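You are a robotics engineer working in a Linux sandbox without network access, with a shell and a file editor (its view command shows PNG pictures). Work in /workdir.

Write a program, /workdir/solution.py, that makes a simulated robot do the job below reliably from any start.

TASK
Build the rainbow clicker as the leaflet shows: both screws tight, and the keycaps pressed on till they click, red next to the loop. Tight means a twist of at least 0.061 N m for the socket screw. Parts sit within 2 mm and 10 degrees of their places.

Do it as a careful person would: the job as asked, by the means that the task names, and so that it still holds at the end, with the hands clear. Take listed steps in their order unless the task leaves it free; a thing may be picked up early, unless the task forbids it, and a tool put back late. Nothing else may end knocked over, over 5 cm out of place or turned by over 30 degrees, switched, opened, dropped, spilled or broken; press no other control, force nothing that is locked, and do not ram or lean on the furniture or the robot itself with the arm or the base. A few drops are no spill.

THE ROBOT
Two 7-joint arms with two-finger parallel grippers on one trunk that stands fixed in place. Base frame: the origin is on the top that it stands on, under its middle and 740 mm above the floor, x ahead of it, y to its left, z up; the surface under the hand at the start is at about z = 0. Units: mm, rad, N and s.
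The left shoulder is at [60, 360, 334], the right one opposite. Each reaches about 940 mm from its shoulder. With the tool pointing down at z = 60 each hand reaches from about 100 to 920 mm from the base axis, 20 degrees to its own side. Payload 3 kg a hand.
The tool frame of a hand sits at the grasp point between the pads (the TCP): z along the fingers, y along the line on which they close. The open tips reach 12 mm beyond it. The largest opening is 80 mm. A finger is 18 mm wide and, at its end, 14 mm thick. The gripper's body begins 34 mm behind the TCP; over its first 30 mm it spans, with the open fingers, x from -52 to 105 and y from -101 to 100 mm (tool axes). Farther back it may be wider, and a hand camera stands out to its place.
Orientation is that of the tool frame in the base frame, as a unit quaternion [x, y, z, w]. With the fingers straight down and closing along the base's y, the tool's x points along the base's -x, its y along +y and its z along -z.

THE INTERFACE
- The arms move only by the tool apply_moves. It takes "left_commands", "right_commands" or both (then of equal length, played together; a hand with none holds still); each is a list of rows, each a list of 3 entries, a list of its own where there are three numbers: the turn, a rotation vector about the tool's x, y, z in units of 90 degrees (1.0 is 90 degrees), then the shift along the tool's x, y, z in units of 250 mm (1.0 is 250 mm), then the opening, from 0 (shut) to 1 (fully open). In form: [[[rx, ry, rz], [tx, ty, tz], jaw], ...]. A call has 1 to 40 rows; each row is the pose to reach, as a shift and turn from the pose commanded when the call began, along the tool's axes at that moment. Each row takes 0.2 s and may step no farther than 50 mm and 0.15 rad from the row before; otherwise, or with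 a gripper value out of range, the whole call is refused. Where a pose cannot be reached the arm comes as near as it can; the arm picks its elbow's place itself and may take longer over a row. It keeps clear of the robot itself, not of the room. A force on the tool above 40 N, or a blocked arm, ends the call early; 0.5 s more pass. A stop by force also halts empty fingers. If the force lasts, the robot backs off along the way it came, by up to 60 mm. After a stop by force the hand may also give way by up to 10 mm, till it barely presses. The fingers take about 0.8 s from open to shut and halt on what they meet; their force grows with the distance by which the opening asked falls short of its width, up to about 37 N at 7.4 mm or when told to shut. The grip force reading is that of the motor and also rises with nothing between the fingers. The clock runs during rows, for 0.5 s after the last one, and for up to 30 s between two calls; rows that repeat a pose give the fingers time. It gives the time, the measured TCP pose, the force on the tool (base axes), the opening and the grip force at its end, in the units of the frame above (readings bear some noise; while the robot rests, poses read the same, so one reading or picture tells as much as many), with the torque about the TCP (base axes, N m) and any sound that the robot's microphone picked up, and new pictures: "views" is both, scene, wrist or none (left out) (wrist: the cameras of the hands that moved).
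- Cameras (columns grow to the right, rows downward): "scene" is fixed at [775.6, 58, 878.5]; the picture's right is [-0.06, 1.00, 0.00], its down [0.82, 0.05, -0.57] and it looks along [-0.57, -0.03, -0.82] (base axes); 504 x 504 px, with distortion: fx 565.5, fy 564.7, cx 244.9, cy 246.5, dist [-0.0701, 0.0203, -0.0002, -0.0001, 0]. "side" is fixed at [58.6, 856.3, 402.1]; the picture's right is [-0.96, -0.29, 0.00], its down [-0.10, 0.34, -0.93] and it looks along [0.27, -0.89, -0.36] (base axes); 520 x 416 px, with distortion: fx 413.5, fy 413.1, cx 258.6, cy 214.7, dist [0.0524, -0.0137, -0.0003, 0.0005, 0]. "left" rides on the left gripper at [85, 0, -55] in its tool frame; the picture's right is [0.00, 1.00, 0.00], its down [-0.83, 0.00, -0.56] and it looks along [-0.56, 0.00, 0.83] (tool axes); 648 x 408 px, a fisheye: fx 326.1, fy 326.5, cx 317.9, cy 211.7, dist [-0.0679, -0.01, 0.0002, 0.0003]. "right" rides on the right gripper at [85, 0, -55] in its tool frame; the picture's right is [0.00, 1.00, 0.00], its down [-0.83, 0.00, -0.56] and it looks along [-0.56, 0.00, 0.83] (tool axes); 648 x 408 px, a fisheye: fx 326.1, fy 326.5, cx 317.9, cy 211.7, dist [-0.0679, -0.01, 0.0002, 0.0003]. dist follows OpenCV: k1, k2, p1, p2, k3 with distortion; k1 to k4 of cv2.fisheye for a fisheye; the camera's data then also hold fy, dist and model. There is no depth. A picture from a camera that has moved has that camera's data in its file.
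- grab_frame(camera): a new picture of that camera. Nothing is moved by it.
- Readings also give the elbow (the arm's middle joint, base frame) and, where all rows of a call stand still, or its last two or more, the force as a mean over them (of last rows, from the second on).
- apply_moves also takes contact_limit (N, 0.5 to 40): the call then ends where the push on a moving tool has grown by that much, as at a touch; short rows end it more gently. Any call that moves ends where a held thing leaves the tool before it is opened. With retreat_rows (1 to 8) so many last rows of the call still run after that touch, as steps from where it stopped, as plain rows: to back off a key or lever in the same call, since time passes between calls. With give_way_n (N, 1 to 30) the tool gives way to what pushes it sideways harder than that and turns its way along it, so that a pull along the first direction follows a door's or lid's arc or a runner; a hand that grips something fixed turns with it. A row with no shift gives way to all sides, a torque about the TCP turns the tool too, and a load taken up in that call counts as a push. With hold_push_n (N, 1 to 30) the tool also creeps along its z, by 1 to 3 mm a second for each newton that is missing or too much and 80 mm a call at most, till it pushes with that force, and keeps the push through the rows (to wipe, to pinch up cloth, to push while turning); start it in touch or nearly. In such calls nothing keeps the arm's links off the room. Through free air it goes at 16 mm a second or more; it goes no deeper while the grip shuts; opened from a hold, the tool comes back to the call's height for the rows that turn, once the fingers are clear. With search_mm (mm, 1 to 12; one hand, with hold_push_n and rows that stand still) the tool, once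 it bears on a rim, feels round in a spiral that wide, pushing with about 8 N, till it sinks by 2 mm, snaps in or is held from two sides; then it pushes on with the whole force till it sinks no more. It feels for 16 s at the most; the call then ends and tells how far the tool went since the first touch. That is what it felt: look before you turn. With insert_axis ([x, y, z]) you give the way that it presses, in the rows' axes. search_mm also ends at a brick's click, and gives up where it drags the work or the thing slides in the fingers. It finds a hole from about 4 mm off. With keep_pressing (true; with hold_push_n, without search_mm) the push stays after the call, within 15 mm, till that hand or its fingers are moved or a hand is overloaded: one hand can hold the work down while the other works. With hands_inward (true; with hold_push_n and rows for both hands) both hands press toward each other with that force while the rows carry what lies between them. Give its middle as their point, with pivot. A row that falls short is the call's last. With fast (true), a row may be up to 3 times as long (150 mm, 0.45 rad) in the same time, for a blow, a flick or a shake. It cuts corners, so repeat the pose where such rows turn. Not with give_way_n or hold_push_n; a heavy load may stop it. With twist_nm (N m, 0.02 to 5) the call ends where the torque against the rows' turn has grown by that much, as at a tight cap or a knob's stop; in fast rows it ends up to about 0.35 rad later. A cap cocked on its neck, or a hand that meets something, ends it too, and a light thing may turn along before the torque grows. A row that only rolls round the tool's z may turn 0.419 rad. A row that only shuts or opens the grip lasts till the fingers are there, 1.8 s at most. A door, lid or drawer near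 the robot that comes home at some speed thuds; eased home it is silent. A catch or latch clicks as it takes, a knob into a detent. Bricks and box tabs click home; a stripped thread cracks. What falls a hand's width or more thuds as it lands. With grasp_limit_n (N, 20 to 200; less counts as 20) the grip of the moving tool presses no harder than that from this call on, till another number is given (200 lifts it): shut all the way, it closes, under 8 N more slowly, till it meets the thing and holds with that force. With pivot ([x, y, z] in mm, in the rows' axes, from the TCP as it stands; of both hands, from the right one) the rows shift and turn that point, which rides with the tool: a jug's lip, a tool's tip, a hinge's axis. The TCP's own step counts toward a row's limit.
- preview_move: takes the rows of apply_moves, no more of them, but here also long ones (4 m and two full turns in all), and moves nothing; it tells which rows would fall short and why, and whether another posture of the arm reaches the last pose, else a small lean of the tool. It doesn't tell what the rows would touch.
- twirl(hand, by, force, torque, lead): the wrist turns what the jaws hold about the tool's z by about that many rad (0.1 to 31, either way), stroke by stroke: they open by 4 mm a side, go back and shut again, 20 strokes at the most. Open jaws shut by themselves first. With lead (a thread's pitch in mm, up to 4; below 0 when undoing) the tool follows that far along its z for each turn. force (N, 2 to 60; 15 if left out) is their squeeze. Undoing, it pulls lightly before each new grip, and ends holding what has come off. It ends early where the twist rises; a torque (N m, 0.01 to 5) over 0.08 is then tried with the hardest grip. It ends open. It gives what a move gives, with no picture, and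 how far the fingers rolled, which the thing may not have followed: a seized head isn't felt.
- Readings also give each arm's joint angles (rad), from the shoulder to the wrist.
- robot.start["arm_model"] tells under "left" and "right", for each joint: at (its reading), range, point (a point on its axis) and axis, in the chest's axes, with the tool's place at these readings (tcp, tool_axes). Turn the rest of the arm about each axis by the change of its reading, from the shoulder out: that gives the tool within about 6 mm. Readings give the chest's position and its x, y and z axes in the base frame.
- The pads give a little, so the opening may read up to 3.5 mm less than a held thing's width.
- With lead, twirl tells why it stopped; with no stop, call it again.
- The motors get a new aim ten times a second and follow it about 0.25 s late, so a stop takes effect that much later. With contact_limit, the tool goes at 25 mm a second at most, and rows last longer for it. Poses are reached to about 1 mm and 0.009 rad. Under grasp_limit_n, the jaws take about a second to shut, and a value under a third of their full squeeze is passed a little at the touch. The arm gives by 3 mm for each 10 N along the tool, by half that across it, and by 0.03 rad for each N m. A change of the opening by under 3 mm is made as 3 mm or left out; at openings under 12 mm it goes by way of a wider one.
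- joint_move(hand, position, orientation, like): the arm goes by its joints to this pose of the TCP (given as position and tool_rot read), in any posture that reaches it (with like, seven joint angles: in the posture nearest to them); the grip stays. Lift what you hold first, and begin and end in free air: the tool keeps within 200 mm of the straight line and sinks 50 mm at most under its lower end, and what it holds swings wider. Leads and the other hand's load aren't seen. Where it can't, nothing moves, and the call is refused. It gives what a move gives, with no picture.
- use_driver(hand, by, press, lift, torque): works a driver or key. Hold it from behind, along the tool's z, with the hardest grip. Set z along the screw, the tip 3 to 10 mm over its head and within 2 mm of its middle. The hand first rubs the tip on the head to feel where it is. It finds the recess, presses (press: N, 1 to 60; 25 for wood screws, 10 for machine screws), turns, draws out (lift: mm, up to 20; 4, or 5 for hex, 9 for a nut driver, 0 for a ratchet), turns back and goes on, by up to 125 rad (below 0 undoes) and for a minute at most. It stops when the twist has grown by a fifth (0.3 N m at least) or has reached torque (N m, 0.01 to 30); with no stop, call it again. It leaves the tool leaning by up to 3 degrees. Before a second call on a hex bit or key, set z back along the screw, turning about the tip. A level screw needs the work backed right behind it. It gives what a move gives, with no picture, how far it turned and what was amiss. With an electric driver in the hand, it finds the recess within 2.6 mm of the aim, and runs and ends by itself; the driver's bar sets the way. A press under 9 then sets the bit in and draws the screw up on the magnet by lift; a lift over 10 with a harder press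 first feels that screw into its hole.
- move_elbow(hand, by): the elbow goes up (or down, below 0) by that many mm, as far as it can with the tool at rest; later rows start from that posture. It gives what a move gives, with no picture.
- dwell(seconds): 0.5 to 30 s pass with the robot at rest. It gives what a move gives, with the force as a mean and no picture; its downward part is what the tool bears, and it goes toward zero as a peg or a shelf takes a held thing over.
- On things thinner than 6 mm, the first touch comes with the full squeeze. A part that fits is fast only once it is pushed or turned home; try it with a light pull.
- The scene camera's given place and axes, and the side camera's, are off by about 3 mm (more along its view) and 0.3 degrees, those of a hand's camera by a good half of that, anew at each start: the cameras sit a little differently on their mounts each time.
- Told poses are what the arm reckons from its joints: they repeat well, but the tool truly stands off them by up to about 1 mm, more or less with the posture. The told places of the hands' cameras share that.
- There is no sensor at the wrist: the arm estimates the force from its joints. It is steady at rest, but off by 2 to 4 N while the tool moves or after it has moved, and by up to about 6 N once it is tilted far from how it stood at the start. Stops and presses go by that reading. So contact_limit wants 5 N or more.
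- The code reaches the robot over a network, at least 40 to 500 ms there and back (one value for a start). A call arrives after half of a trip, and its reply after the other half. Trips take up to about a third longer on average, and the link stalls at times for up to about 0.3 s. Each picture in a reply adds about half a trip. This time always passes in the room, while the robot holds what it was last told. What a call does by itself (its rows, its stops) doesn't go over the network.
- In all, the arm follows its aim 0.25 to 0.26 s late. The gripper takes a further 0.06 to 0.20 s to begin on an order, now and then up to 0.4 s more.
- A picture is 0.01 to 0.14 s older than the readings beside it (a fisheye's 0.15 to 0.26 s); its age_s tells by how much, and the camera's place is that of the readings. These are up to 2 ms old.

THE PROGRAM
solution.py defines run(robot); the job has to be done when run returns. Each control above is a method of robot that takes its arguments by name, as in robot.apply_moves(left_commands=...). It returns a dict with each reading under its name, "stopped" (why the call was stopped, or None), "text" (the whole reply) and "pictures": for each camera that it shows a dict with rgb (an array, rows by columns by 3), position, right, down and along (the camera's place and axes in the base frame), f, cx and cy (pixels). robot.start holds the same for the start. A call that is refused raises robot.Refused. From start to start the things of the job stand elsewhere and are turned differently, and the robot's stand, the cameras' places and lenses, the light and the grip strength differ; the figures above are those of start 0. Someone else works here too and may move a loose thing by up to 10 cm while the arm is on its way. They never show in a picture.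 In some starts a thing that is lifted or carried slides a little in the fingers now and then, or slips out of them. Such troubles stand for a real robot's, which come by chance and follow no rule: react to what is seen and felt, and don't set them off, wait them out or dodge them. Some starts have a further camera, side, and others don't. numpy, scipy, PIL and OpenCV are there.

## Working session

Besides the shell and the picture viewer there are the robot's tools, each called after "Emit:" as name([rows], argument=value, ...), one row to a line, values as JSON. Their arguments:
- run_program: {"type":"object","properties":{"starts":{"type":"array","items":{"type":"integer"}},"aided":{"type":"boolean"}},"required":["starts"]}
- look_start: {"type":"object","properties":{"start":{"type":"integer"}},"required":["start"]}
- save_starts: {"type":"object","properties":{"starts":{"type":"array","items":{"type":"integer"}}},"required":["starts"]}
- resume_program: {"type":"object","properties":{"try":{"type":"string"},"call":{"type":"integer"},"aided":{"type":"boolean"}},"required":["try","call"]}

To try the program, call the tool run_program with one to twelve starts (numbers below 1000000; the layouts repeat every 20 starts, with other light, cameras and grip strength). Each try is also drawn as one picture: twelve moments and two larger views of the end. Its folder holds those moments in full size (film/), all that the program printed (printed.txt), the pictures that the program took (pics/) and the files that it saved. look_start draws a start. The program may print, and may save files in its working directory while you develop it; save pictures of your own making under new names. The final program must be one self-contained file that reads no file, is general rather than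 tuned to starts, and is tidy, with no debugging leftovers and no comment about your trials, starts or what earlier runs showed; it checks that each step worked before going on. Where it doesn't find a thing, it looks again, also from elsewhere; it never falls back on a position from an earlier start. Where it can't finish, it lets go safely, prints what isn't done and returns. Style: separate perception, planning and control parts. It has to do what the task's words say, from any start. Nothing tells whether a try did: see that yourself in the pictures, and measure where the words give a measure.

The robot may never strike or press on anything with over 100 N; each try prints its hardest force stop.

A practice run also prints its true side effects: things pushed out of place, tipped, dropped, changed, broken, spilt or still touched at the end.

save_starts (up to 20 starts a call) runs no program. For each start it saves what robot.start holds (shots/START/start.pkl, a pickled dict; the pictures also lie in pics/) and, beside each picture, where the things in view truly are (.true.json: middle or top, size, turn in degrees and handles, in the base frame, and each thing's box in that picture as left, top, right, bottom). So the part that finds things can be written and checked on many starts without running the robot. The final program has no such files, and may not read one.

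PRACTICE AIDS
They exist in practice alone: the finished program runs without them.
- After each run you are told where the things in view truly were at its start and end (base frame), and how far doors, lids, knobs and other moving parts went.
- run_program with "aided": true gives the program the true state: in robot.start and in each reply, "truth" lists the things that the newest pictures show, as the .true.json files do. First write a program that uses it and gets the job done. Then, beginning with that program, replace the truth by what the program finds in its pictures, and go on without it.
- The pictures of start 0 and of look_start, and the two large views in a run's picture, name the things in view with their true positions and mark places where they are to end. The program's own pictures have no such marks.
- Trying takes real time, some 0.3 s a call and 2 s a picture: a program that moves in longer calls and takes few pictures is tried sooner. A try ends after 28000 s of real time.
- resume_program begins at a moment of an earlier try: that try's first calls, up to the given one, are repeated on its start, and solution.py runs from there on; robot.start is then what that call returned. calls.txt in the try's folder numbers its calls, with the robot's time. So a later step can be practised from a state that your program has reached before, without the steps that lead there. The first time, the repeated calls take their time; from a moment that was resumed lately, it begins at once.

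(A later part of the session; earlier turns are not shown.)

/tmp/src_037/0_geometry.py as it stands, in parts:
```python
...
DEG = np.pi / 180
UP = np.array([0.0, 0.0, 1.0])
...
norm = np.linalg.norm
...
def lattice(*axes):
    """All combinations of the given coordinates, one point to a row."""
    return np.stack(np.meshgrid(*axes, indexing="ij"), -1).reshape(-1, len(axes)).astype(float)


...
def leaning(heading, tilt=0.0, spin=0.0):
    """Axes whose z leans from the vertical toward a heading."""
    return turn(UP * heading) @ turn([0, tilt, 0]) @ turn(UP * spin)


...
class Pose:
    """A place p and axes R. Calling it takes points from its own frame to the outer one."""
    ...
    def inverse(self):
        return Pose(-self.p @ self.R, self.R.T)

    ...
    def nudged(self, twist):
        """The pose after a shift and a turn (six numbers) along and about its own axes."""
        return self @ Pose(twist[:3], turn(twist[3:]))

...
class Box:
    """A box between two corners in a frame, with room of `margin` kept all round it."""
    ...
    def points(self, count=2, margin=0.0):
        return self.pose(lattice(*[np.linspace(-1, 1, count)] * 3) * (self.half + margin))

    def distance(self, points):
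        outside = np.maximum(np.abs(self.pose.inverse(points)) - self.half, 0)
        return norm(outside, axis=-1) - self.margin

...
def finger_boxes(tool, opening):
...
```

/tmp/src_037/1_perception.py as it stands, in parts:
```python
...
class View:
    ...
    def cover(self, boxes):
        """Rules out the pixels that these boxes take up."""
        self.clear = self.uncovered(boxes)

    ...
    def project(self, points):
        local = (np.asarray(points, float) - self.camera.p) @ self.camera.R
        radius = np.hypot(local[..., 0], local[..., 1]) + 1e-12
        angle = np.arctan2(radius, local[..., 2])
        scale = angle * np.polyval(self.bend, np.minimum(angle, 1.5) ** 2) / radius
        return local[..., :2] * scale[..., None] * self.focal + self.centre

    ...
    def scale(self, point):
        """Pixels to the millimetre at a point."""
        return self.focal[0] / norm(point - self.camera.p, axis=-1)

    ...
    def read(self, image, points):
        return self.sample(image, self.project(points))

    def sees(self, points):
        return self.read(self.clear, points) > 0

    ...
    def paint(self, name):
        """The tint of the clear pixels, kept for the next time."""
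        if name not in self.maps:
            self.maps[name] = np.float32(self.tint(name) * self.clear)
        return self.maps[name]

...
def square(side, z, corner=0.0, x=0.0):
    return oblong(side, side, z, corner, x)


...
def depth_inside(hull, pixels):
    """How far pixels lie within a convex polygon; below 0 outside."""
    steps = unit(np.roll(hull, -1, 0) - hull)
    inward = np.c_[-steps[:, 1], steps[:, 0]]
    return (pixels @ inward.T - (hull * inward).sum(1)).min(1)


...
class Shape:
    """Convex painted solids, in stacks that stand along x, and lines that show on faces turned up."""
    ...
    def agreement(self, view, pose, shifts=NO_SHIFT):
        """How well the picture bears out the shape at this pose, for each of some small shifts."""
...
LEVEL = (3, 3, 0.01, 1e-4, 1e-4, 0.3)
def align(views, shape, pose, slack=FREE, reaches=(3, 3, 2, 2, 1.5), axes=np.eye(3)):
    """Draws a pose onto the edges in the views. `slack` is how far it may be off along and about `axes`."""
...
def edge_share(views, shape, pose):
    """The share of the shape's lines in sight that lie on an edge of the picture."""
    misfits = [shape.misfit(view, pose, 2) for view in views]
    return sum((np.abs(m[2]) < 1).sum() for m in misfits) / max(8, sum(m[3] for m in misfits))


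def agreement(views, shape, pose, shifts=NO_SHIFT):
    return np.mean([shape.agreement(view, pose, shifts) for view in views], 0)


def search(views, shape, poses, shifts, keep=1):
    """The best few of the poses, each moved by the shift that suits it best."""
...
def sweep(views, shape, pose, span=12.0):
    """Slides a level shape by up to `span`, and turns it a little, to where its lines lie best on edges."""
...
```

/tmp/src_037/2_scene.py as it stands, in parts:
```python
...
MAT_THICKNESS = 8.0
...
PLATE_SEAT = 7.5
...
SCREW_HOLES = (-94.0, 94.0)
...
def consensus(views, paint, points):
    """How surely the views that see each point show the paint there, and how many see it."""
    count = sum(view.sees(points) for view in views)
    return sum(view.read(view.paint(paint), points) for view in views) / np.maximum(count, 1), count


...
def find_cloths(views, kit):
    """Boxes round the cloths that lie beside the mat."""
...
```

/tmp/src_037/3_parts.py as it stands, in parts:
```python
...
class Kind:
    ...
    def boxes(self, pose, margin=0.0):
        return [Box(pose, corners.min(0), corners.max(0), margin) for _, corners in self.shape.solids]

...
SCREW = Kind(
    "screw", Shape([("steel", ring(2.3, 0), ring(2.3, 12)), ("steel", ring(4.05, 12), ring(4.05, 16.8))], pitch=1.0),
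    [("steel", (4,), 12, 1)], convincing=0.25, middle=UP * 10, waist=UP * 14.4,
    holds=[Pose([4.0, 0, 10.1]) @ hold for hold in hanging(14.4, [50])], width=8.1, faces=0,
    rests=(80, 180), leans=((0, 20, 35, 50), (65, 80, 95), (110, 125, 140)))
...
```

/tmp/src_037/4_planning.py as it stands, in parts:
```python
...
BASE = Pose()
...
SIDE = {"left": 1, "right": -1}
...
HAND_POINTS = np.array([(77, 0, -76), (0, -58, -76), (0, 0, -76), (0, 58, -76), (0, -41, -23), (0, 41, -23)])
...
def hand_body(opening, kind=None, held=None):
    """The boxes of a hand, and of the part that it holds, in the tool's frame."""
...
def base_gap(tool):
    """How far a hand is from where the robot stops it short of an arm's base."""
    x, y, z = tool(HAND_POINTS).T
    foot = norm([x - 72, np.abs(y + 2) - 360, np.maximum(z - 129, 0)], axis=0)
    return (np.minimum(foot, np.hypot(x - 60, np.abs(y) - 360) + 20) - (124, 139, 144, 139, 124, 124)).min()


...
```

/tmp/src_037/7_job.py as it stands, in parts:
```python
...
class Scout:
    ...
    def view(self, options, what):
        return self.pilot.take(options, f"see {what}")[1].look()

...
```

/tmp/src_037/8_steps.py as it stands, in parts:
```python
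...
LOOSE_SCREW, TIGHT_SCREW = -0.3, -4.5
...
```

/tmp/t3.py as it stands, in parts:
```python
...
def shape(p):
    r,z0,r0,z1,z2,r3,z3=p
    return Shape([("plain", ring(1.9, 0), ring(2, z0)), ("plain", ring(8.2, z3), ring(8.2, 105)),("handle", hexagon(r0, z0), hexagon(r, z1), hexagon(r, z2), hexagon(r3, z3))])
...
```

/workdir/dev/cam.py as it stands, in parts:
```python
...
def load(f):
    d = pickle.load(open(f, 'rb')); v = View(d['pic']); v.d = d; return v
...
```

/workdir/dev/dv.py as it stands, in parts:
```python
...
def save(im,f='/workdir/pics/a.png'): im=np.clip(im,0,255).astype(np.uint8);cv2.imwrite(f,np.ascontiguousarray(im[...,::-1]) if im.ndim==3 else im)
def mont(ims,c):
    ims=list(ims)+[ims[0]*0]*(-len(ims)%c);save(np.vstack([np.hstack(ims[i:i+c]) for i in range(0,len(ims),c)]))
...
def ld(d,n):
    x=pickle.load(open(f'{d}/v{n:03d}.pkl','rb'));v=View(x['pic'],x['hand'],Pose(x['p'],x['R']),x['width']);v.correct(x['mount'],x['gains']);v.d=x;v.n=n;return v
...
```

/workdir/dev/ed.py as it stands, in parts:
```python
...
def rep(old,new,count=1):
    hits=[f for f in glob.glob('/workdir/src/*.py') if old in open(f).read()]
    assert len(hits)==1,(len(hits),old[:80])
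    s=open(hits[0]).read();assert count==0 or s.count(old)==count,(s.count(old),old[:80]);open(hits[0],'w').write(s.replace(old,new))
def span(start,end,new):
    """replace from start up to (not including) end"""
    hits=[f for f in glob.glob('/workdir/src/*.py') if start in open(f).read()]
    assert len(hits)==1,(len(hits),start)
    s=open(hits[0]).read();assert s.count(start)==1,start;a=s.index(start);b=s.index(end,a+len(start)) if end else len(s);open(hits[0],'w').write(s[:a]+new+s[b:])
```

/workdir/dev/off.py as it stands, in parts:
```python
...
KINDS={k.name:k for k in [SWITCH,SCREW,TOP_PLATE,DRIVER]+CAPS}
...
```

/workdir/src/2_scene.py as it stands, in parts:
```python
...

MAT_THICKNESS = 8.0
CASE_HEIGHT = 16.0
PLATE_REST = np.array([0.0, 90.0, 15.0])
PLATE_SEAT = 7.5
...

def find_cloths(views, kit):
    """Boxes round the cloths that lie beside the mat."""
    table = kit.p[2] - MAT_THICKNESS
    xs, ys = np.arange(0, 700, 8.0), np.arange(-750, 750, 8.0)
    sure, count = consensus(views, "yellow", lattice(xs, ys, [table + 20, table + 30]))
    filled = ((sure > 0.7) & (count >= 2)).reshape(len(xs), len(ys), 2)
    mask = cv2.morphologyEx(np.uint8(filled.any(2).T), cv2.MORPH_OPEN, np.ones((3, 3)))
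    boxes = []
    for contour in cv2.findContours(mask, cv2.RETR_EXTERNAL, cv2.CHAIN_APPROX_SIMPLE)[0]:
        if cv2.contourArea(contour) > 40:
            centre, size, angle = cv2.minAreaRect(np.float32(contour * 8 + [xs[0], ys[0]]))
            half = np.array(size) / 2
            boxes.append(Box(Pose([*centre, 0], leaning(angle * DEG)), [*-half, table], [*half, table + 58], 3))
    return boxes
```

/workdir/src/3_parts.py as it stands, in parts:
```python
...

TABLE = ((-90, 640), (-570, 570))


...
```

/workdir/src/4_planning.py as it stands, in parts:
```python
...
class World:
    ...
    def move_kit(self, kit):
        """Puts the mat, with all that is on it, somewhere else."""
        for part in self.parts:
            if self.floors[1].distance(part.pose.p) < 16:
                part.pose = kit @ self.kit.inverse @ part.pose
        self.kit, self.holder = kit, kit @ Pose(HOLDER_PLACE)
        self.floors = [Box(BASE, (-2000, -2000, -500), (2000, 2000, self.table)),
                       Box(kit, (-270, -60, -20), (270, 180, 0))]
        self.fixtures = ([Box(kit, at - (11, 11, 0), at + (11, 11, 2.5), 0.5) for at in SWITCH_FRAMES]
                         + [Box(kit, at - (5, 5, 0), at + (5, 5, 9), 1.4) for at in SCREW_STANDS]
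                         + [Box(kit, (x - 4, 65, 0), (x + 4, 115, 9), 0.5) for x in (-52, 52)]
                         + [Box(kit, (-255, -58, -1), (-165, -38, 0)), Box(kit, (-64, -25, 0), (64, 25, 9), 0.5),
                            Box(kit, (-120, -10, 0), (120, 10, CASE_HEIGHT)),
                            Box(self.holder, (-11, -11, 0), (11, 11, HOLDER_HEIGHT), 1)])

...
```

```bash
cd /workdir && cat > dev/t_edge.py <<'E'
exec(open('/workdir/dev/off.py').read())
import re
from scipy.optimize import least_squares
D=[]
for s in (9,29,49):
    for d in pickle.load(open(f'runs/038_start{s}/edge.pkl','rb')):
        m=re.search(r'\(row (\d+): ([^;]*); short by ([\d.]+)', d['text'])
        if m and d['rows'][0]>1 and 'body' in m[2]:
            d['r']=d['r0']-2*d['rows'][0]+float(m[3]); d['short']=float(m[3])
            d['pose']=Pose([60+d['r']*np.cos(d['phi']),360*d['side']+d['r']*np.sin(d['phi']),d['z']],d['R']); D.append(d)
        else: D.append(None)
print(len(D)); D=[d for d in D if d]; print(len(D), np.bincount([int(d['short']) for d in D]))
g=np.array([base_gap(d['pose']) for d in D]); print('old',np.percentile(g,[1,5,25,50,75,95,99]))
Pp=np.array([d['pose'].p-[60,360*d['side'],0] for d in D]); RR=np.array([d['R'] for d in D]); SD=np.array([d['side'] for d in D]); HD=np.array([SIDE[d['hand']] for d in D])
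def segd(P,a,b):
    t=np.clip(((P-a)@(b-a))/((b-a)@(b-a)),0,1); return norm(P-a-t[...,None]*(b-a),axis=-1)
def terms(x):
    caps=[(x[0:3],x[3:6],x[6]),(x[7:10],x[10:13],x[13]),(x[14:17],x[17:20],x[20]),(x[14:17]*[1,-1,1],x[17:20]*[1,-1,1],x[20])]
    out=[]
    for a,b,r in caps:
        W=np.einsum('nij,kj->nki',RR,np.linspace(a,b,15))+Pp[:,None]
        out+= [segd(W,x[21:24],x[24:27]).min(1)-r, segd(W,x[27:30],x[30:33]).min(1)-r+x[33]]
    return np.array(out)
x0=np.array([77,0,-76,40,0,-80,124, -5,-58,-76,-5,58,-76,144, 0,41,-23,0,41,-30,124, 12,0,20,12,0,129, 0,0,150,0,0,330,20.])
f=lambda x: np.r_[terms(x).min(0),(x-x0)*0.03]
r=least_squares(f,x0,loss='soft_l1',f_scale=1); r=least_squares(f,r.x,loss='cauchy',f_scale=1); x=r.x
for a,b in((0,7),(7,14),(14,21),(21,27),(27,34)): print(x[a:b].round(1))
T=terms(x); e=T.min(0); print(np.bincount(T.argmin(0)),np.percentile(e,[1,5,25,50,75,95,99]))
for i in np.argsort(-np.abs(e))[:200:10]: d=D[i]; print(d['hand'],d['side'],*[round(d[k],2) for k in('phi','yaw','tilt','roll','z','r')],e[i].round(1),T[:,i].argmin())
E
python dev/t_edge.py
```

```text
2847
2266 [   0    0    0  577 1169  520]
old [-18.13 -13.17  -4.29   0.27   5.82  13.29  20.02]
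[ 85.3   0.6 -68.4  40.    0.  -80.  127.4]
[  0.6 -78.8 -54.8  -0.2  78.4 -54.5 130.7]
[-51.6  15.1 -46.2   2.6  25.1  16.2 105.2]
[ -0.8  -0.1  63.8  -1.4   0.2 128.6]
[ -2.3  -1.3 149.6  -1.   -0.  329.9  30.1]
[929   0 778   0 273   0 286] [-12.79  -9.09  -2.62  -0.16   1.55  13.06  33.75]
left -1 0.15 -2.97 0.62 -0.0 40.07 231.0 57.0 6
left -1 0.15 -2.93 0.48 0.0 27.2 213.0 41.1 6
right 1 -1.43 2.64 0.64 -0.0 30.23 224.0 35.7 2
right 1 -1.58 2.59 0.67 -0.0 27.71 224.0 30.8 2
right 1 -1.3 2.39 0.51 -0.26 17.19 230.0 28.1 2
right 1 -1.12 -2.45 0.81 -0.13 87.05 228.0 24.7 2
right 1 -1.25 2.28 0.35 -0.37 16.26 226.0 22.9 2
left -1 1.05 2.51 0.56 0.36 24.14 205.0 20.6 2
right 1 -1.21 2.4 0.43 -0.21 14.75 216.0 18.9 2
right 1 -0.82 1.38 -0.51 -0.32 8.07 236.0 17.3 2
right 1 -0.46 2.23 0.61 0.0 21.16 225.0 15.3 2
left -1 0.74 -2.03 0.23 0.27 17.7 227.0 14.4 2
left -1 0.95 -2.28 0.54 -0.0 23.09 219.0 13.8 2
right -1 -1.01 -0.29 1.08 -0.0 18.29 96.0 -13.3 6
left -1 0.66 -1.65 0.09 0.27 21.58 233.0 12.9 2
left 1 0.74 0.03 0.61 0.0 8.19 145.0 -12.3 0
right -1 -0.9 -0.33 1.05 -0.38 14.27 102.0 -11.7 6
left -1 1.25 -2.07 0.64 0.0 26.31 226.0 11.2 2
left 1 0.76 0.88 0.82 -0.0 21.13 123.0 -11.0 2
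left 1 0.65 0.33 0.85 -0.39 21.92 128.0 -10.7 0
```

```bash
cd /workdir && cat >> dev/t_edge.py <<'E'
im=np.full((900,1500,3),255,np.uint8)
cols={(1,1):(255,0,0),(1,-1):(0,160,0),(-1,1):(0,0,255),(-1,-1):(230,150,0)}
act=np.array([np.argmin([np.hypot(*(d['pose'](p)[:2]-[60,360*d['side']]))-r for p,r in zip(HAND_POINTS,(124,139,144,139,124,124))]) for d in D]); act=np.array([0,1,1,1,2,2])[act]
for row in range(3):
  for c,(k,lo,hi) in enumerate((('phi',-1.8,1.8),('yaw',-3.2,3.2),('tilt',-.6,1.2),('roll',-.45,.45),('z',0,135))):
    cv2.rectangle(im,(c*300,row*300),(c*300+299,row*300+299),(0,0,0));cv2.line(im,(c*300,row*300+150),(c*300+299,row*300+150),(150,150,150));cv2.putText(im,k+' '+['cam','palm','fing'][row],(c*300+4,row*300+14),0,.5,(0,0,0))
    for d,gg,a in zip(D,g,act):
        if a==row: cv2.circle(im,(int(c*300+300*(d[k]-lo)/(hi-lo)),int(row*300+150-np.clip(gg,-29,29)*5)),1,cols[SIDE[d['hand']],d['side']],-1)
save(im)
E
python dev/t_edge.py >/dev/null
```

```text
(no output)
```

View /workdir/pics/a.png

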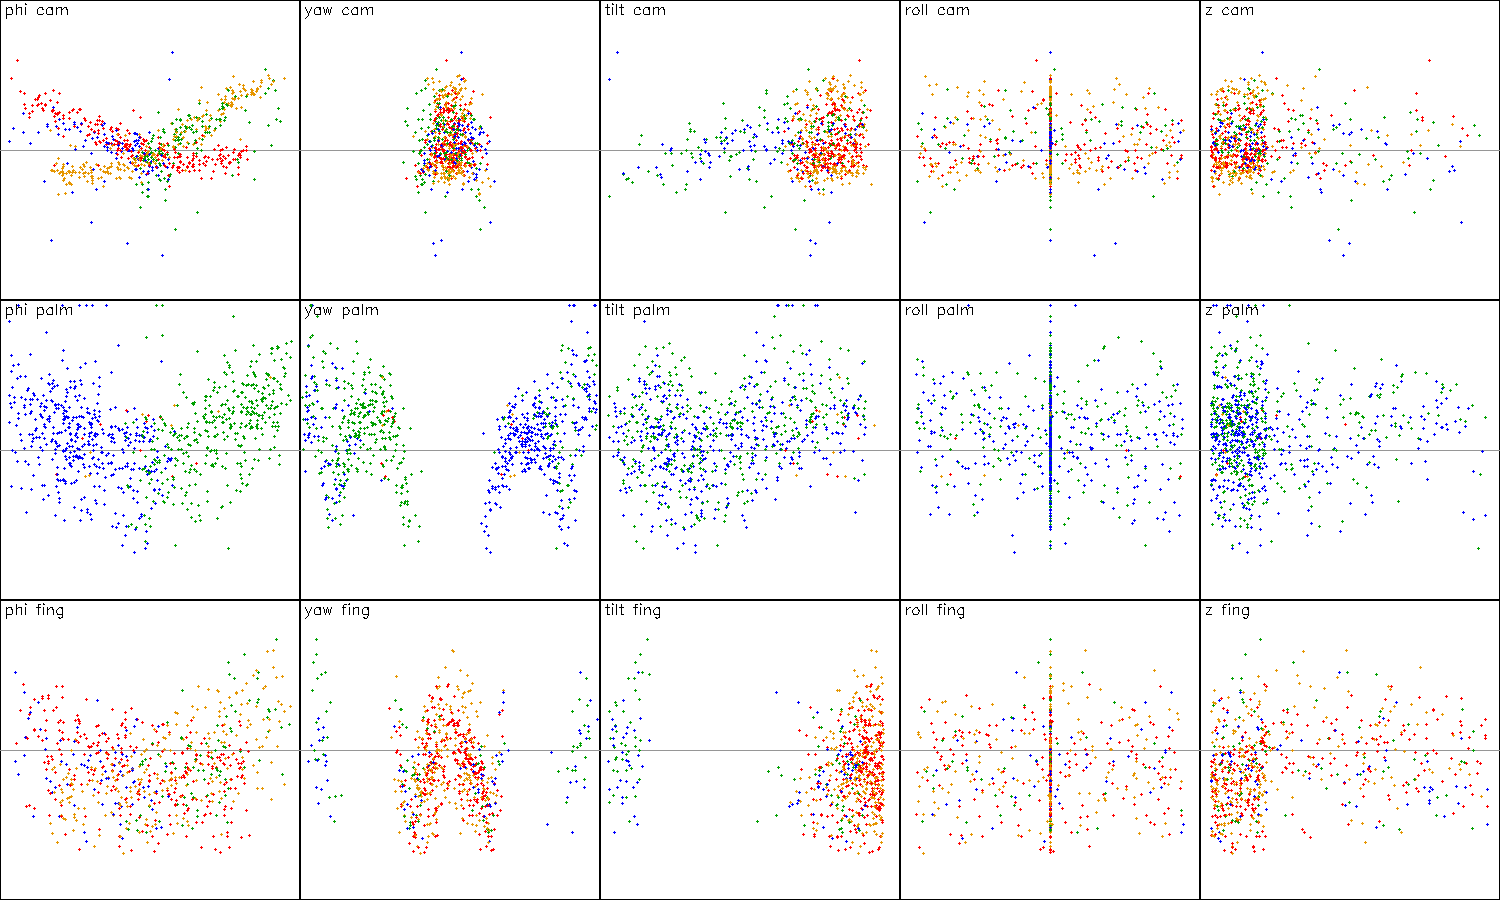

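```bash
cd /workdir && python - <<'E'
s=open('dev/t_edge.py').read()
s=s[:s.index("def terms")]+'''
def terms(x):
    caps=[(np.array([x[0],0,x[1]]),np.array([x[2],0,x[3]]),x[4]),(x[5:8],x[5:8]*[1,-1,1],x[8]),(x[9:12],x[9:12]*[1,-1,1],x[12]),(np.array([x[13],0,x[14]]),np.array([x[15],0,x[16]]),x[17])]
    out=[]
    for a,b,r in caps:
        W=(np.einsum('nij,kj->nki',RR,np.linspace(a,b,15))+Pp[:,None])*np.c_[SD*0+1,SD,SD*0+1][:,None]
        out+= [segd(W,x[18:21],x[21:24]).min(1)-r, segd(W,x[24:27],x[27:30]).min(1)-r+x[30], segd(W,x[31:34],x[34:37]).min(1)-r+x[37]]
    return np.array(out)
best=None;rng=np.random.default_rng(0)
X0=np.array([85,-68,40,-80,124, 0,78,-55,130, 0,20,-10,110, 0,-100,0,-200,130, 0,0,20,0,0,129, -20,-40,60,-20,-40,120,20, 0,0,150,0,0,330,20.])
for it in range(4):
    x0=X0+rng.normal(0,8*(it>0),len(X0))
    f=lambda x: np.r_[terms(x).min(0),(x-X0)*0.02]
    r=least_squares(f,x0,loss='soft_l1',f_scale=1,max_nfev=30); r=least_squares(f,r.x,loss='cauchy',f_scale=1,max_nfev=25); print(r.cost)
    if best is None or r.cost<best.cost: best=r
x=best.x
for a,b in((0,5),(5,9),(9,13),(13,18),(18,24),(24,31),(31,38)): print(x[a:b].round(1))
T=terms(x); e=T.min(0); print(np.bincount(T.argmin(0)),np.percentile(e,[1,5,25,50,75,95,99]))
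im=np.full((900,1500,3),255,np.uint8);act=np.minimum(T.argmin(0)//3,3)
cols={(1,1):(255,0,0),(1,-1):(0,160,0),(-1,1):(0,0,255),(-1,-1):(230,150,0)}
for row in range(3):
  for c,(k,lo,hi) in enumerate((('phi',-1.8,1.8),('yaw',-3.2,3.2),('tilt',-.6,1.2),('roll',-.45,.45),('z',0,135))):
    cv2.rectangle(im,(c*300,row*300),(c*300+299,row*300+299),(0,0,0));cv2.line(im,(c*300,row*300+150),(c*300+299,row*300+150),(150,150,150));cv2.putText(im,k+' '+['cam','palm','fing'][row],(c*300+4,row*300+14),0,.5,(0,0,0))
    for d,gg,a in zip(D,e,act):
        if a==row: cv2.circle(im,(int(c*300+300*(d[k]-lo)/(hi-lo)),int(row*300+150-np.clip(gg,-14,14)*10)),1,cols[SIDE[d['hand']],d['side']],-1)
save(im)
'''
open('dev/t_edge.py','w').write(s)
E
time python dev/t_edge.py
```

```text
2847
2266 [   0    0    0  577 1169  520]
old [-18.13 -13.17  -4.29   0.27   5.82  13.29  20.02]
1365.3364534577267
1361.3575465651884
1317.5517097307857
1831.8805396809191
[ 81.8 -70.   40.  -80.  122.6]
[  0.5  80.8 -52.  120. ]
[13.6 31.8 26.4 81.8]
[  -1.3  -59.4   12.2 -192.2  149.3]
[  5.9  -6.1  58.    5.6  -6.5 128.3]
[ 251.2 -135.2  116.6  -36.5 -183.6  104.5  145.8]
[ -0.    1.8 150.   -0.    1.  330.   22.8]
[889   0   1 650   0   0 339   0   0 282 105] [-9.84 -3.54 -1.05  0.03  1.08  4.76 15.62]
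real	2m50.586s
user	2m50.664s
sys	0m16.668s
```

```bash
cd /workdir && python - <<'E'
s=open('dev/t_edge.py').read()
open('/tmp/e0.py','w').write(s[:s.index("def terms")])
E
cat > /tmp/e1.py <<'E'
exec(open('/tmp/e0.py').read())
B=hand_body(24);pts=[];ids=[]
for i,(p,R,h) in enumerate(zip(B.p,B.R,B.half)):
    q=lattice(*[np.linspace(-a,a,int(a/6)+2) for a in h])@R.T+p;pts.append(q);ids+=[i]*len(q)
pts=np.vstack(pts);ids=np.array(ids)
im=np.full((750,1500,3),255,np.uint8)
col=[(255,0,0),(255,120,120),(255,160,0)]*2+[(0,160,0),(0,220,220),(0,0,255),(120,120,120),(200,0,200)]
for p,R,sd in zip(Pp,RR,SD):
    W=(pts@R.T+p)*[1,sd,1];d=segd(W,np.array([6,-6,0.]),np.array([6,-6,130.]));i=d.argmin();w=W[i]
    cv2.circle(im,(int(200+w[0]*3),int(375-w[1]*3)),1,col[ids[i]],-1)
    cv2.circle(im,(int(750+(np.hypot(w[0]-6,w[1]+6)-60)*8),int(700-w[2]*3)),1,col[ids[i]],-1)
cv2.circle(im,(218,393),285,(0,0,0));
for r in (80,90,100,110): cv2.line(im,(750+(r-60)*8,0),(750+(r-60)*8,750),(200,200,200))
for z in (0,50,100,150): cv2.line(im,(750,700-z*3),(1500,700-z*3),(200,200,200))
save(im)
E
python /tmp/e1.py
```

```text
2847
2266 [   0    0    0  577 1169  520]
old [-18.13 -13.17  -4.29   0.27   5.82  13.29  20.02]
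```

View /workdir/pics/a.png

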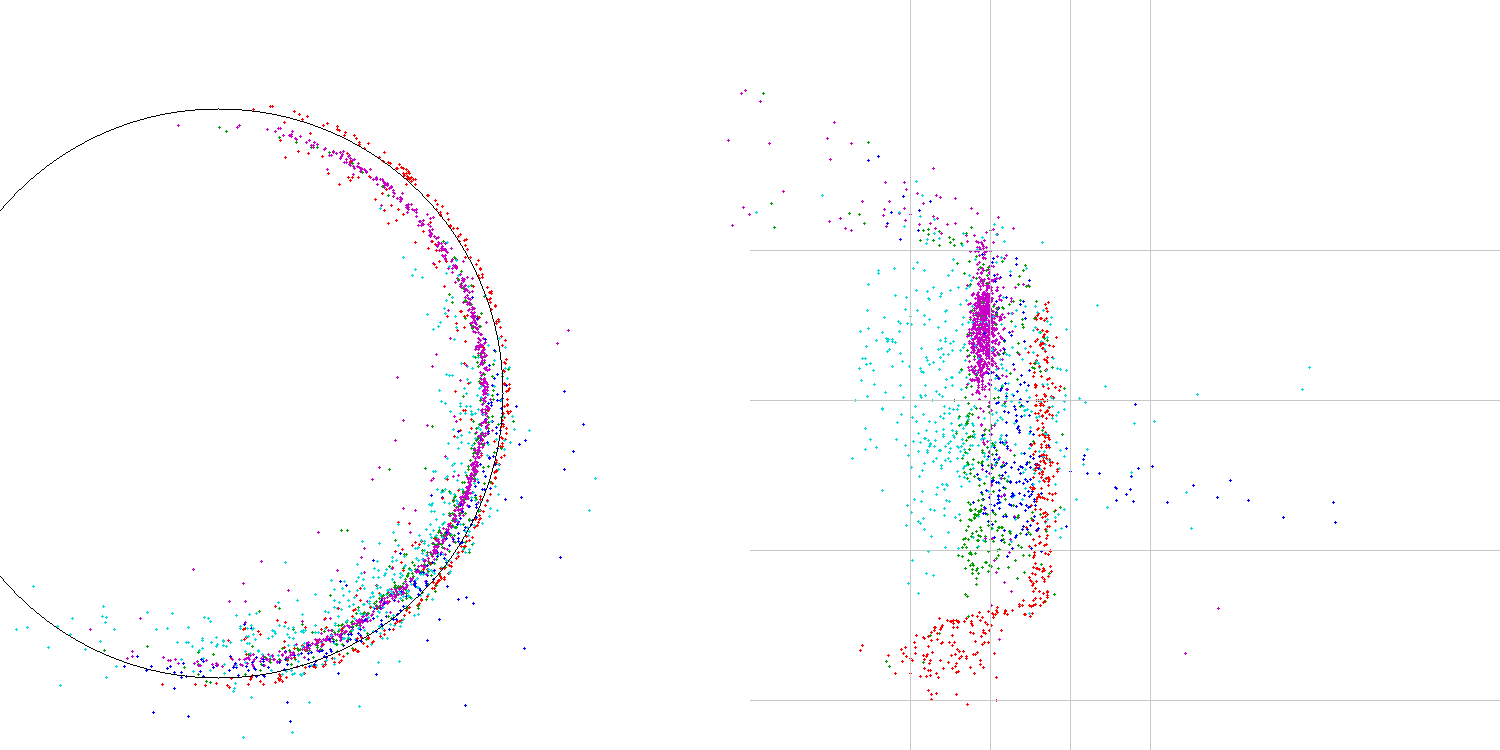

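```bash
cd /workdir && cat > /tmp/e2.py <<'E'
exec(open('/tmp/e0.py').read())
FP=np.vstack([b.points(2) for b in finger_boxes(BASE,24)])
def pts(x):
    return [FP, lattice([x[0]],[-x[1],0,x[1]],[x[2]]),lattice([x[3]],[-x[1],0,x[1]],[x[4]]),
      lattice([-x[5],x[5]],np.linspace(-1,1,2)*x[6],[x[7],x[8]]), lattice([-x[9],x[9]],np.linspace(-1,1,9)*x[10],[x[11],x[12]]),
      lattice([x[13]],[-x[14],0,x[14]],[x[15],x[16]])]
Z=[0,12,24,33,146,158,175,220]
def terms(x):
    out=[]
    for q in pts(x):
        W=(np.einsum('nij,kj->nki',RR,q)+Pp[:,None])
        out.append((np.hypot(W[...,0]-x[17],W[...,1]*SD[:,None]-x[18])-np.interp(W[...,2],Z,x[19:27])).min(1))
    return np.array(out)
X0=np.array([106,12,-65,97,-48, 15,98,-36,-60, 28,85,-62,-100, -48,20,-45,-75, 6,-6, 80,83,88,97,97,88,80,70.])
f=lambda x: np.r_[terms(x).min(0),(x-X0)*0.1]
r=least_squares(f,X0,loss='soft_l1',f_scale=1,max_nfev=25);x=r.x
for a,b in((0,5),(5,9),(9,13),(13,17),(17,19),(19,27)): print(x[a:b].round(1))
T=terms(x); e=T.min(0); print(np.bincount(T.argmin(0)),np.percentile(e,[1,5,25,50,75,95,99]))
for k in range(6): print(k,np.percentile(e[T.argmin(0)==k],[1,5,25,50,75,95,99]))
for i in np.argsort(-e)[:80:6]: d=D[i]; print(d['hand'],d['side'],*[round(d[k],2) for k in('phi','yaw','tilt','roll','z','r')],e[i].round(1),T[:,i].argmin())
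E
time python /tmp/e2.py
```

```text
2847
2266 [   0    0    0  577 1169  520]
old [-18.13 -13.17  -4.29   0.27   5.82  13.29  20.02]
[108.4  11.6 -68.6  95.7 -49.6]
[  11.    99.9  -37.8 -103.5]
[  20.2   91.4  -48.2 -103.4]
[ -50.7   17.1  -45.  -151.4]
[ 5.7 -6.4]
[83.8 75.8 82.7 96.8 96.7 88.2 61.9 67.6]
[384 174 735 496 234 243] [-7.09 -2.93 -0.71  0.    0.69  3.28 11.78]
0 [-4.76 -2.44 -0.76 -0.06  0.49  1.29  1.78]
1 [-1.58 -1.1  -0.42 -0.06  0.42  1.76 13.45]
2 [-7.08 -1.16 -0.46 -0.    0.47  1.22  2.55]
3 [-3.68 -2.61 -1.19  0.15  1.42  3.84  5.41]
4 [-7.34 -6.22 -2.15  0.04  2.45 11.78 17.22]
5 [-9.   -6.81 -0.83  0.03  0.85  6.58 17.38]
right 1 0.24 0.24 -0.55 0.0 20.0 250.0 37.4 1
left -1 1.61 -2.42 -0.06 -0.0 69.47 175.0 18.1 4
left -1 1.54 2.53 0.45 0.0 14.14 217.0 15.0 4
right 1 -0.73 0.72 -0.28 -0.35 16.11 215.0 13.1 4
right 1 -1.16 -2.42 0.5 0.0 12.58 225.0 11.2 4
right 1 -0.95 -2.37 0.57 0.0 7.82 230.0 9.6 4
right 1 -1.3 2.39 0.51 -0.26 17.19 230.0 8.6 4
left -1 1.34 -2.34 -0.14 0.39 76.08 172.0 7.8 4
left -1 1.47 -2.39 0.84 0.16 28.35 243.0 7.0 4
left -1 0.8 -2.57 0.51 -0.0 8.09 210.0 5.8 4
right 1 -1.04 2.15 0.38 0.36 102.29 167.0 5.0 3
right 1 -0.41 0.97 0.58 0.03 116.18 147.0 4.8 3
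right -1 -0.73 1.37 0.58 -0.2 7.52 195.0 4.5 4
left -1 0.3 -1.82 0.46 0.16 10.94 227.0 4.3 3
real	0m9.805s
user	0m11.197s
sys	0m0.778s
```

```bash
cd /workdir && awk '/STEP 5/{f=1} /STEP 7/{f=0} f' runs/037_start21/log.txt | grep "fit sw\|get at\|lay the\|STEP\|grip\|STOP" | cut -c1-135 | sed 's/  */ /g' | head -52
```

```text
 384.4 STEP 5 build_in switch real 370
 394.3 fit switch [41, 42] [285.4 272.58 3.95] y-85.5 t123.0 s0.64 True TRUE [ 0.2 0.6 -0.9] y-85.0 t123
 398.0 take get at the switch left c198 [284.93 278.59 7.61] y94.5 t150.0 [ 0. 0.2 0.4 2.9 -1. 0.6 -0.1] cpu0.3
 408.6 grip 14.9 [ 1.2 -1.7 0.6] 31.3
 423.0 take lay the switch down left c102 [ 388.58 -105.82 15.86] y30.0 t150.0 [ 0.5 0.7 0.6 2. -1.2 1. -0.7] cpu8.1
 438.0 fit switch [44, 45] [ 383.46 -109.26 11.94] y-149.5 t123.0 s0.62 True TRUE [-0.2 0.3 -0.9] y-150.0 t123
 447.2 take get at the switch left c187 [ 389.24 -105.86 12.69] y-149.5 t180.0 [ 1.5 0.6 -0.5 2.1 0.6 0.5 1.1] cpu0.0
 458.1 grip 14.9 [0.6 1.1 0.7] 30.6
 469.9 take lay the switch down left c99 [ 389.03 -105.56 12.94] y-150.0 t180.0 [ 1.5 0.6 -0.5 2.1 0.6 0.5 1.1] cpu8.5
 488.6 fit switch [47, 48] [ 384.15 -108.78 11.94] y-151.0 t123.0 s0.71 True TRUE [ 0. -0. -0.9] y-151.0 t123
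 492.3 take get at the switch left c188 [ 390.02 -105.53 12.69] y29.0 t180.0 [ 1.1 0.6 -0.1 2.1 0.1 0.5 -1.8] cpu0.0
 503.2 grip 14.9 [ 1.3 1.1 -0.1] 31.0
 515.0 take lay the switch down left c98 [ 388.9 -105.63 13.94] y30.0 t180.0 [ 1.1 0.6 -0.1 2.1 0.1 0.5 -1.7] cpu8.7
 529.9 fit switch [50, 51] [ 383.13 -109.63 11.95] y-149.4 t123.0 s0.62 True TRUE [ 0.2 0.7 -0.9] y-149.0 t123
 537.2 take get at the switch left c187 [ 388.91 -106.21 12.69] y-149.4 t180.0 [ 1.7 0.7 -0.7 2.1 0.8 0.6 1. ] cpu0.0
 544.6 grip 14.9 [ 1.7 1.8 -0.9] 31.5
 556.1 take lay the switch down left c98 [ 389.28 -105.41 13.6 ] y-150.0 t180.0 [ 1.7 0.7 -0.7 2.1 0.8 0.6 1. ] cpu8.3
 574.6 fit switch [53, 54] [ 383.47 -108.54 11.95] y-150.8 t123.0 s0.69 True TRUE [-0.3 -0.3 -0.9] y-150.0 t123
 578.2 take get at the switch left c188 [ 389.32 -105.26 12.69] y29.2 t180.0 [ 1.3 0.6 -0.3 2.1 0.4 0.5 -1.9] cpu0.0
 584.6 grip 14.9 [-0.1 0. 0. ] 30.5
 596.0 take lay the switch down left c98 [ 388.86 -105.66 13.3 ] y30.0 t180.0 [ 1.3 0.6 -0.3 2.1 0.3 0.5 -1.9] cpu8.1
 612.8 fit switch [56, 57] [ 383.3 -109.56 11.95] y-151.2 t123.0 s0.64 True TRUE [-0.1 0.8 -0.9] y-150.0 t123
 620.0 take get at the switch left c187 [ 389.18 -106.33 12.69] y-151.2 t180.0 [ 1.8 0.8 -0.8 2.1 0.9 0.7 0.9] cpu0.0
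 630.8 grip 14.9 [0.8 1.2 0.3] 30.8
 641.9 take lay the switch down left c98 [ 388.55 -105.84 12.94] y-150.0 t180.0 [ 1.8 0.8 -0.8 2.1 0.9 0.7 0.9] cpu7.8
 660.0 fit switch [59, 60] [ 384.27 -108.42 11.94] y-149.7 t123.0 s0.70 True TRUE [-0. -0.5 -0.9] y-150.0 t123
 663.5 take get at the switch left c188 [ 390.06 -105.03 12.69] y30.3 t180.0 [ 1.4 0.6 -0.4 2.1 0.5 0.5 -2. ] cpu0.0
 674.5 grip 14.9 [ 1.9 -0.3 0.1] 31.1
 686.1 take lay the switch down left c98 [ 388.91 -105.63 13.39] y30.0 t180.0 [ 1.4 0.6 -0.4 2.1 0.5 0.5 -2. ] cpu8.3
 700.4 fit switch [62, 63] [ 382.86 -109.28 11.95] y-147.5 t123.0 s0.62 True TRUE [ 0.6 0.1 -0.9] y-149.0 t123
 707.7 take get at the switch left c187 [ 388.52 -105.68 12.69] y-147.5 t180.0 [ 1.8 0.8 -0.8 2.1 1. 0.7 0.9] cpu0.0
 714.2 grip 14.9 [ 1.4 -0.5 0.1] 30.8
 725.5 take lay the switch down left c98 [ 388.89 -105.64 13.67] y-150.0 t180.0 [ 1.8 0.8 -0.8 2.1 1. 0.7 0.9] cpu8.0
 743.6 fit switch [65, 66] [ 383.48 -108.71 11.95] y-151.2 t123.0 s0.72 True TRUE [-0.3 -0. -0.9] y-151.0 t123
 747.3 take get at the switch left c188 [ 389.36 -105.48 12.69] y28.8 t180.0 [ 1.5 0.6 -0.5 2.1 0.6 0.5 -2. ] cpu0.0
 758.4 grip 14.9 [ 0. 2.5 -2.1] 30.6
 770.0 take lay the switch down left c98 [ 389.26 -105.43 12.96] y30.0 t180.0 [ 1.5 0.6 -0.5 2.1 0.6 0.5 -2. ] cpu8.3
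 784.8 fit switch [68, 69] [ 382.84 -109.63 11.95] y-150.1 t123.0 s0.62 True TRUE [ 0.4 0.7 -0.9] y-150.0 t123
 792.0 take get at the switch left c187 [ 388.65 -106.29 12.69] y-150.1 t180.0 [ 1.8 0.8 -0.9 2. 1. 0.7 0.9] cpu0.0
 801.7 grip 14.9 [-1.6 -0.1 -1.3] 30.9
 813.4 take lay the switch down left c98 [ 389.12 -105.51 13.91] y-150.0 t180.0 [ 1.8 0.8 -0.9 2. 1. 0.7 0.8] cpu8.4
 833.4 fit switch [71, 72] [ 383.61 -109.11 11.95] y-150.6 t123.0 s0.67 True TRUE [-0.4 0.3 -0.9] y-149.0 t123
 837.0 take get at the switch left c188 [ 389.45 -105.83 12.69] y29.4 t180.0 [ 1.5 0.6 -0.5 2.1 0.6 0.5 -2.1] cpu0.0
 843.4 grip 14.9 [ 0.4 -1.4 0.9] 31.0
 854.8 take lay the switch down left c98 [ 388.92 -105.62 13.21] y30.0 t180.0 [ 1.5 0.6 -0.5 2.1 0.6 0.5 -2.1] cpu8.1
 869.4 fit switch [74, 75] [ 382.8 -109.3 11.95] y-148.7 t123.0 s0.60 True TRUE [ 0.5 0.2 -0.9] y-149.0 t123
 876.6 take get at the switch left c187 [ 388.53 -105.81 12.69] y-148.7 t180.0 [ 1.8 0.9 -0.9 2. 1. 0.8 0.9] cpu0.0
 886.4 grip 14.9 [1.4 0.3 0.1] 31.3
 897.5 take lay the switch down left c98 [ 389.01 -105.57 13.39] y-150.0 t180.0 [ 1.8 0.8 -0.9 2. 1. 0.7 0.8] cpu7.9
 908.9 STEP 6 build_in switch real 976
 919.7 fit switch [77, 78] [ 383.55 -108.81 11.95] y-150.6 t123.0 s0.70 True TRUE [-0.3 -0. -0.9] y-150.0 t123
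 923.2 take get at the switch left c188 [ 389.39 -105.52 12.69] y29.4 t180.0 [ 1.5 0.6 -0.5 2.1 0.6 0.6 -2.1] cpu0.0
```

```bash
cd /workdir && cat dev/ed.py
python - <<'E'
import sys; sys.path.insert(0,'dev')
from ed import *
import inspect; print(inspect.signature(rep), inspect.signature(span))
E
```

```text
import glob
def rep(old,new,count=1):
    hits=[f for f in glob.glob('/workdir/src/*.py') if old in open(f).read()]
    assert len(hits)==1,(len(hits),old[:80])
    s=open(hits[0]).read();assert count==0 or s.count(old)==count,(s.count(old),old[:80]);open(hits[0],'w').write(s.replace(old,new))
def span(start,end,new):
    """replace from start up to (not including) end"""
    hits=[f for f in glob.glob('/workdir/src/*.py') if start in open(f).read()]
    assert len(hits)==1,(len(hits),start)
    s=open(hits[0]).read();assert s.count(start)==1,start;a=s.index(start);b=s.index(end,a+len(start)) if end else len(s);open(hits[0],'w').write(s[:a]+new+s[b:])
(old, new, count=1) (start, end, new)
```

```bash
cd /workdir && python - <<'E'
import sys; sys.path.insert(0,'dev')
from ed import *
rep('''TABLE = ((-90, 640), (-570, 570))
''','''def apart(case, other):
    """How far the screw holes lie apart in two poses of the case."""
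    ends = lattice(SCREW_HOLES, [0], [0])
    return norm((case(ends) - other(ends))[:, :2], axis=1).mean()


def fit_case(views, shape, expected, span=12):
    """The pose of the case, or None. It counts as moved only where that fits clearly better."""
    fits = [align(views, shape, sweep(views, shape, expected, reach), LEVEL, (2, 2, 1.5)) for reach in (1.5, span)]
    case = max(fits, key=lambda fit: agreement(views, shape, fit)[0] - 0.05 * (apart(fit, expected) > 3))
    return case if edge_share(views, shape, case) > 0.35 else None


def screw_shows(view, case, seat):
    """Whether the top plate is hidden just where a screw in this seat would hide it."""
    across = np.arange(-9, 9.1, 0.5)
    patch = lattice(across, 2 * across, [0])
    points = case(patch[norm(patch, axis=1) > 3.3] + [*seat.p[:2], PLATE_SEAT])
    points = points[view.sees(points)]
    hulls = SCREW.shape.hulls(view, case @ seat)
    depth = depth_inside(hulls[0][2], view.project(points)) / view.scale(points)
    teal = view.read(view.paint("teal"), points)
    behind, beside = teal[depth > 0.6], teal[(depth < -1.5) & (depth > -5)]
    return min(len(behind), len(beside)) > 30 and beside.mean() - behind.mean()


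TABLE = ((-90, 640), (-570, 570))
''')
E
cat > /tmp/c1.py <<'E'
exec(open('/workdir/dev/off.py').read())
def fits(d):
    F=[]
    try:
        f=open(d+'/fits.pkl','rb')
        while 1: F.append(pickle.load(f))
    except (EOFError,FileNotFoundError): pass
    return F
E
cat > /tmp/c2.py <<'E'
exec(open('/tmp/c1.py').read())
rng=np.random.default_rng(0);n=bad=0;ims=[]
for d in sorted(glob.glob('runs/037_*')):
    out=[]
    for m,fr,so,ma,pi,p,R in fits(d):
        sh=Shape();sh.solids,sh.marks,sh.pitch=so,ma,pi
        if fr=='sits' and so[0][0]=='steel':
            v=ld(d,m);c=Pose(*v.d['case']);x=np.sign(c.inverse(p)[0])*94;seat=Pose([x,0,LOOSE_SCREW])
            t=min([norm(np.array(t['centre'])-c(seat.p+UP*8.4)) for t in v.d['truth'] if t['name']=='socket screw'] or [99])
            out.append(f"v{m}:{float(screw_shows(v,c,seat)):.2f}({'Y' if t<2.5 else 'n'})")
        if fr=='measure_case' and (so and so[0][0]=='teal' and len(so)<24 or rng.random()<.15):
            v=ld(d,m);c=Pose(*v.d['case']);h=v.d['held'];v.cover(KINDS[h[0]].boxes(v.tool@Pose(h[1],h[2]),.5))
            a=fit_case([v],sh,c);e=c.nudged([*rng.uniform(-9,9,2),0,0,0,rng.uniform(-.03,.03)]);b=fit_case([v],sh,e);n+=1
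            if not a or not b or apart(a,c)>2 or apart(a,b)>2: print(d,m,h[0],a and apart(a,c).round(1),a and b and apart(a,b).round(1),a and agreement([v],sh,a),b and agreement([v],sh,b))
    print(d[-2:],*out)
print(n)
E
time python /tmp/c2.py
```

```text
21 v129:0.00(Y) v139:0.00(Y)
22 v73:0.00(Y) v83:0.00(Y)
26 v63:0.00(Y) v73:0.00(Y)
27 v105:0.00(Y) v115:0.00(Y)
30 v95:0.00(Y) v106:0.00(Y)
runs/037_start32 81 screw 0.6 7.8 [0.22] [0.15]
runs/037_start32 113 screw 9.9 0.0 [0.58] [0.57]
32 v83:0.00(n) v84:0.35(n) v85:0.48(n)
33 v79:0.00(Y)
runs/037_start34 61 screw 0.5 3.6 [0.26] [0.23]
runs/037_start34 71 screw 12.2 26.0 [0.57] [0.63]
34 v62:0.00(n) v72:0.00(n) v73:0.27(n) v74:0.38(n)
36 v74:0.00(Y) v84:0.00(Y)
37 v69:0.00(Y) v79:0.00(Y)
38 v79:0.00(Y) v89:0.00(Y)
39 v76:0.00(Y) v87:0.00(Y)
160
real	1m54.074s
user	1m51.117s
sys	0m3.168s
```

```bash
cd /workdir && cat > /tmp/c3.py <<'E'
exec(open('/tmp/c1.py').read())
import re
Y=[];N=[]
for d in sorted(glob.glob('runs/037_*')+glob.glob('runs/030_*')):
    L=open(d+'/log.txt').read();T={int(k):float(t) for t,k in re.findall(r'([\d.]+) STEP (\d+)',L)}
    if 8 not in T or d[-2:] in('32','34') : continue
    for f in sorted(glob.glob(d+'/v*.pkl')):
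        m=int(f[-7:-4]);x=pickle.load(open(f,'rb'))
        if not T[8]-1<x['t']<T.get(12,1e9): continue
        c=Pose(*x['case'])
        for sx in SCREW_HOLES:
            seat=Pose([sx,0,LOOSE_SCREW]);at=c(seat.p+UP*8.4)
            if norm(x['pic']['position']-at)>200: continue
            v=ld(d,m);h=x['held']
            if h: v.cover(KINDS[h[0]].boxes(v.tool@Pose(h[1],h[2]),.5))
            t=min([norm(np.array(t['centre'])-at) for t in x['truth'] if t['name']=='socket screw'] or [99]);s=screw_shows(v,c,seat)
            if s is not False and not 2<t<10: (Y if t<=2 else N).append((round(float(s),2),d[5:],m))
print(len(Y),sorted(Y)[:12]);print(len(N),sorted(N)[-12:])
E
time python /tmp/c3.py
```

```text
169 [(0.15, '030_start10', 239), (0.21, '037_start21', 134), (0.32, '037_start27', 110), (0.35, '030_start1', 103), (0.4, '037_start38', 82), (0.41, '030_start15', 80), (0.46, '030_start0', 80), (0.47, '030_start1', 101), (0.48, '037_start30', 101), (0.52, '037_start26', 80), (0.54, '037_start39', 97), (0.55, '037_start30', 96)]
43 [(0.05, '037_start21', 136), (0.05, '037_start26', 56), (0.05, '037_start37', 66), (0.06, '037_start39', 73), (0.07, '030_start15', 69), (0.11, '030_start0', 71), (0.14, '030_start10', 106), (0.14, '030_start18', 97), (0.14, '030_start8', 105), (0.14, '030_start8', 115), (0.23, '037_start37', 61), (0.24, '030_start1', 95)]
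real	0m10.641s
user	0m4.945s
sys	0m2.153s
```

```bash
cd /workdir && python - <<'E'
import sys; sys.path.insert(0,'dev')
from ed import *
rep("    return min(len(behind), len(beside)) > 30 and beside.mean() - behind.mean()\n","    return min(len(behind), len(beside)) > 30 and beside.mean() - behind.mean() > 0.5\n")
span('def find_cloths(views, kit):',None,'''def find_cloths(views, kit):
    """Boxes round the cloths beside the mat, and round the boards that they lie on."""
    table = kit.p[2] - MAT_THICKNESS
    xs, ys = np.arange(0, 700, 8.0), np.arange(-750, 750, 8.0)
    ground = lattice(xs, ys, [table])

    def patches(paint, heights, allowed=True):
        votes = [consensus(views, paint, ground + UP * height) for height in heights]
        filled = np.any([(sure > 0.7) & (count >= 2) for sure, count in votes], 0) & allowed
        return cv2.morphologyEx(np.uint8(filled.reshape(len(xs), len(ys)).T), cv2.MORPH_OPEN, np.ones((3, 3)))

    boxes = []
    for contour in cv2.findContours(patches("yellow", (20, 30)), cv2.RETR_EXTERNAL, cv2.CHAIN_APPROX_SIMPLE)[0]:
        if cv2.contourArea(contour) > 40:
            centre, size, angle = cv2.minAreaRect(np.float32(contour * 8 + [xs[0], ys[0]]))
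            frame, half = Pose([*centre, table], leaning(angle * DEG)), np.array([*size, 0]) / 2
            boxes.append(Box(frame, -half, half + UP * 58, 3))
            near = (boxes[-1].distance(ground) < 55) & (Box(kit, *MAT).distance(ground) > 16)
            board = frame.inverse(ground[patches("plain", [MAT_THICKNESS], near).T.ravel() > 0])
            if len(board) > 30:
                boxes.append(Box(frame, np.minimum(board.min(0), -half), np.maximum(board.max(0), half) + UP * 5, 4))
    return boxes


''')
rep("MAT_THICKNESS = 8.0\n","MAT_THICKNESS = 8.0\nMAT = (-270, -60, -20), (270, 180, 0)\n")
rep('''self.table)),
                       Box(kit, (-270, -60, -20), (270, 180, 0))]''','''self.table)), Box(kit, *MAT)]''')
rep('''        ends = lattice(SCREW_HOLES, [0], [0])
        if norm((case(ends) - self.kit(ends))[:, :2], axis=1).mean() > 3:
''','''        if apart(case, self.kit) > 3:
''')
E
cat > /tmp/c4.py <<'E'
exec(open('/tmp/c1.py').read())
ims=[]
for d in sorted(glob.glob('runs/037_*'))+sorted(glob.glob('runs/030_*'))[:8]:
    w,V=wld(d,25);xs,ys=np.arange(0,700,3.5),np.arange(-700,700,3.5);G=lattice(xs,ys,[w.kit.p[2]])
    wt=[v.sees(G)*v.scale(G)**6 for v in V]
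    im=(sum(v.read(v.rgb,G)*k[:,None] for v,k in zip(V,wt))/(sum(wt)[:,None]+1e-9)).reshape(len(xs),len(ys),3).clip(0,255).astype(np.uint8).copy()
    for b in w.scenery[:-1]: cv2.polylines(im,[np.int32((b.points()[[0,2,6,4]][:,1::-1]+[700,0])/3.5)],True,(255,0,0) if b.half[2]<10 else (0,0,255))
    cv2.putText(im,d[-2:],(2,12),0,.42,(255,255,0));ims.append(im)
mont(ims,4)
E
time python /tmp/c4.py
```

```text
real	0m12.502s
user	0m12.439s
sys	0m0.658s
```

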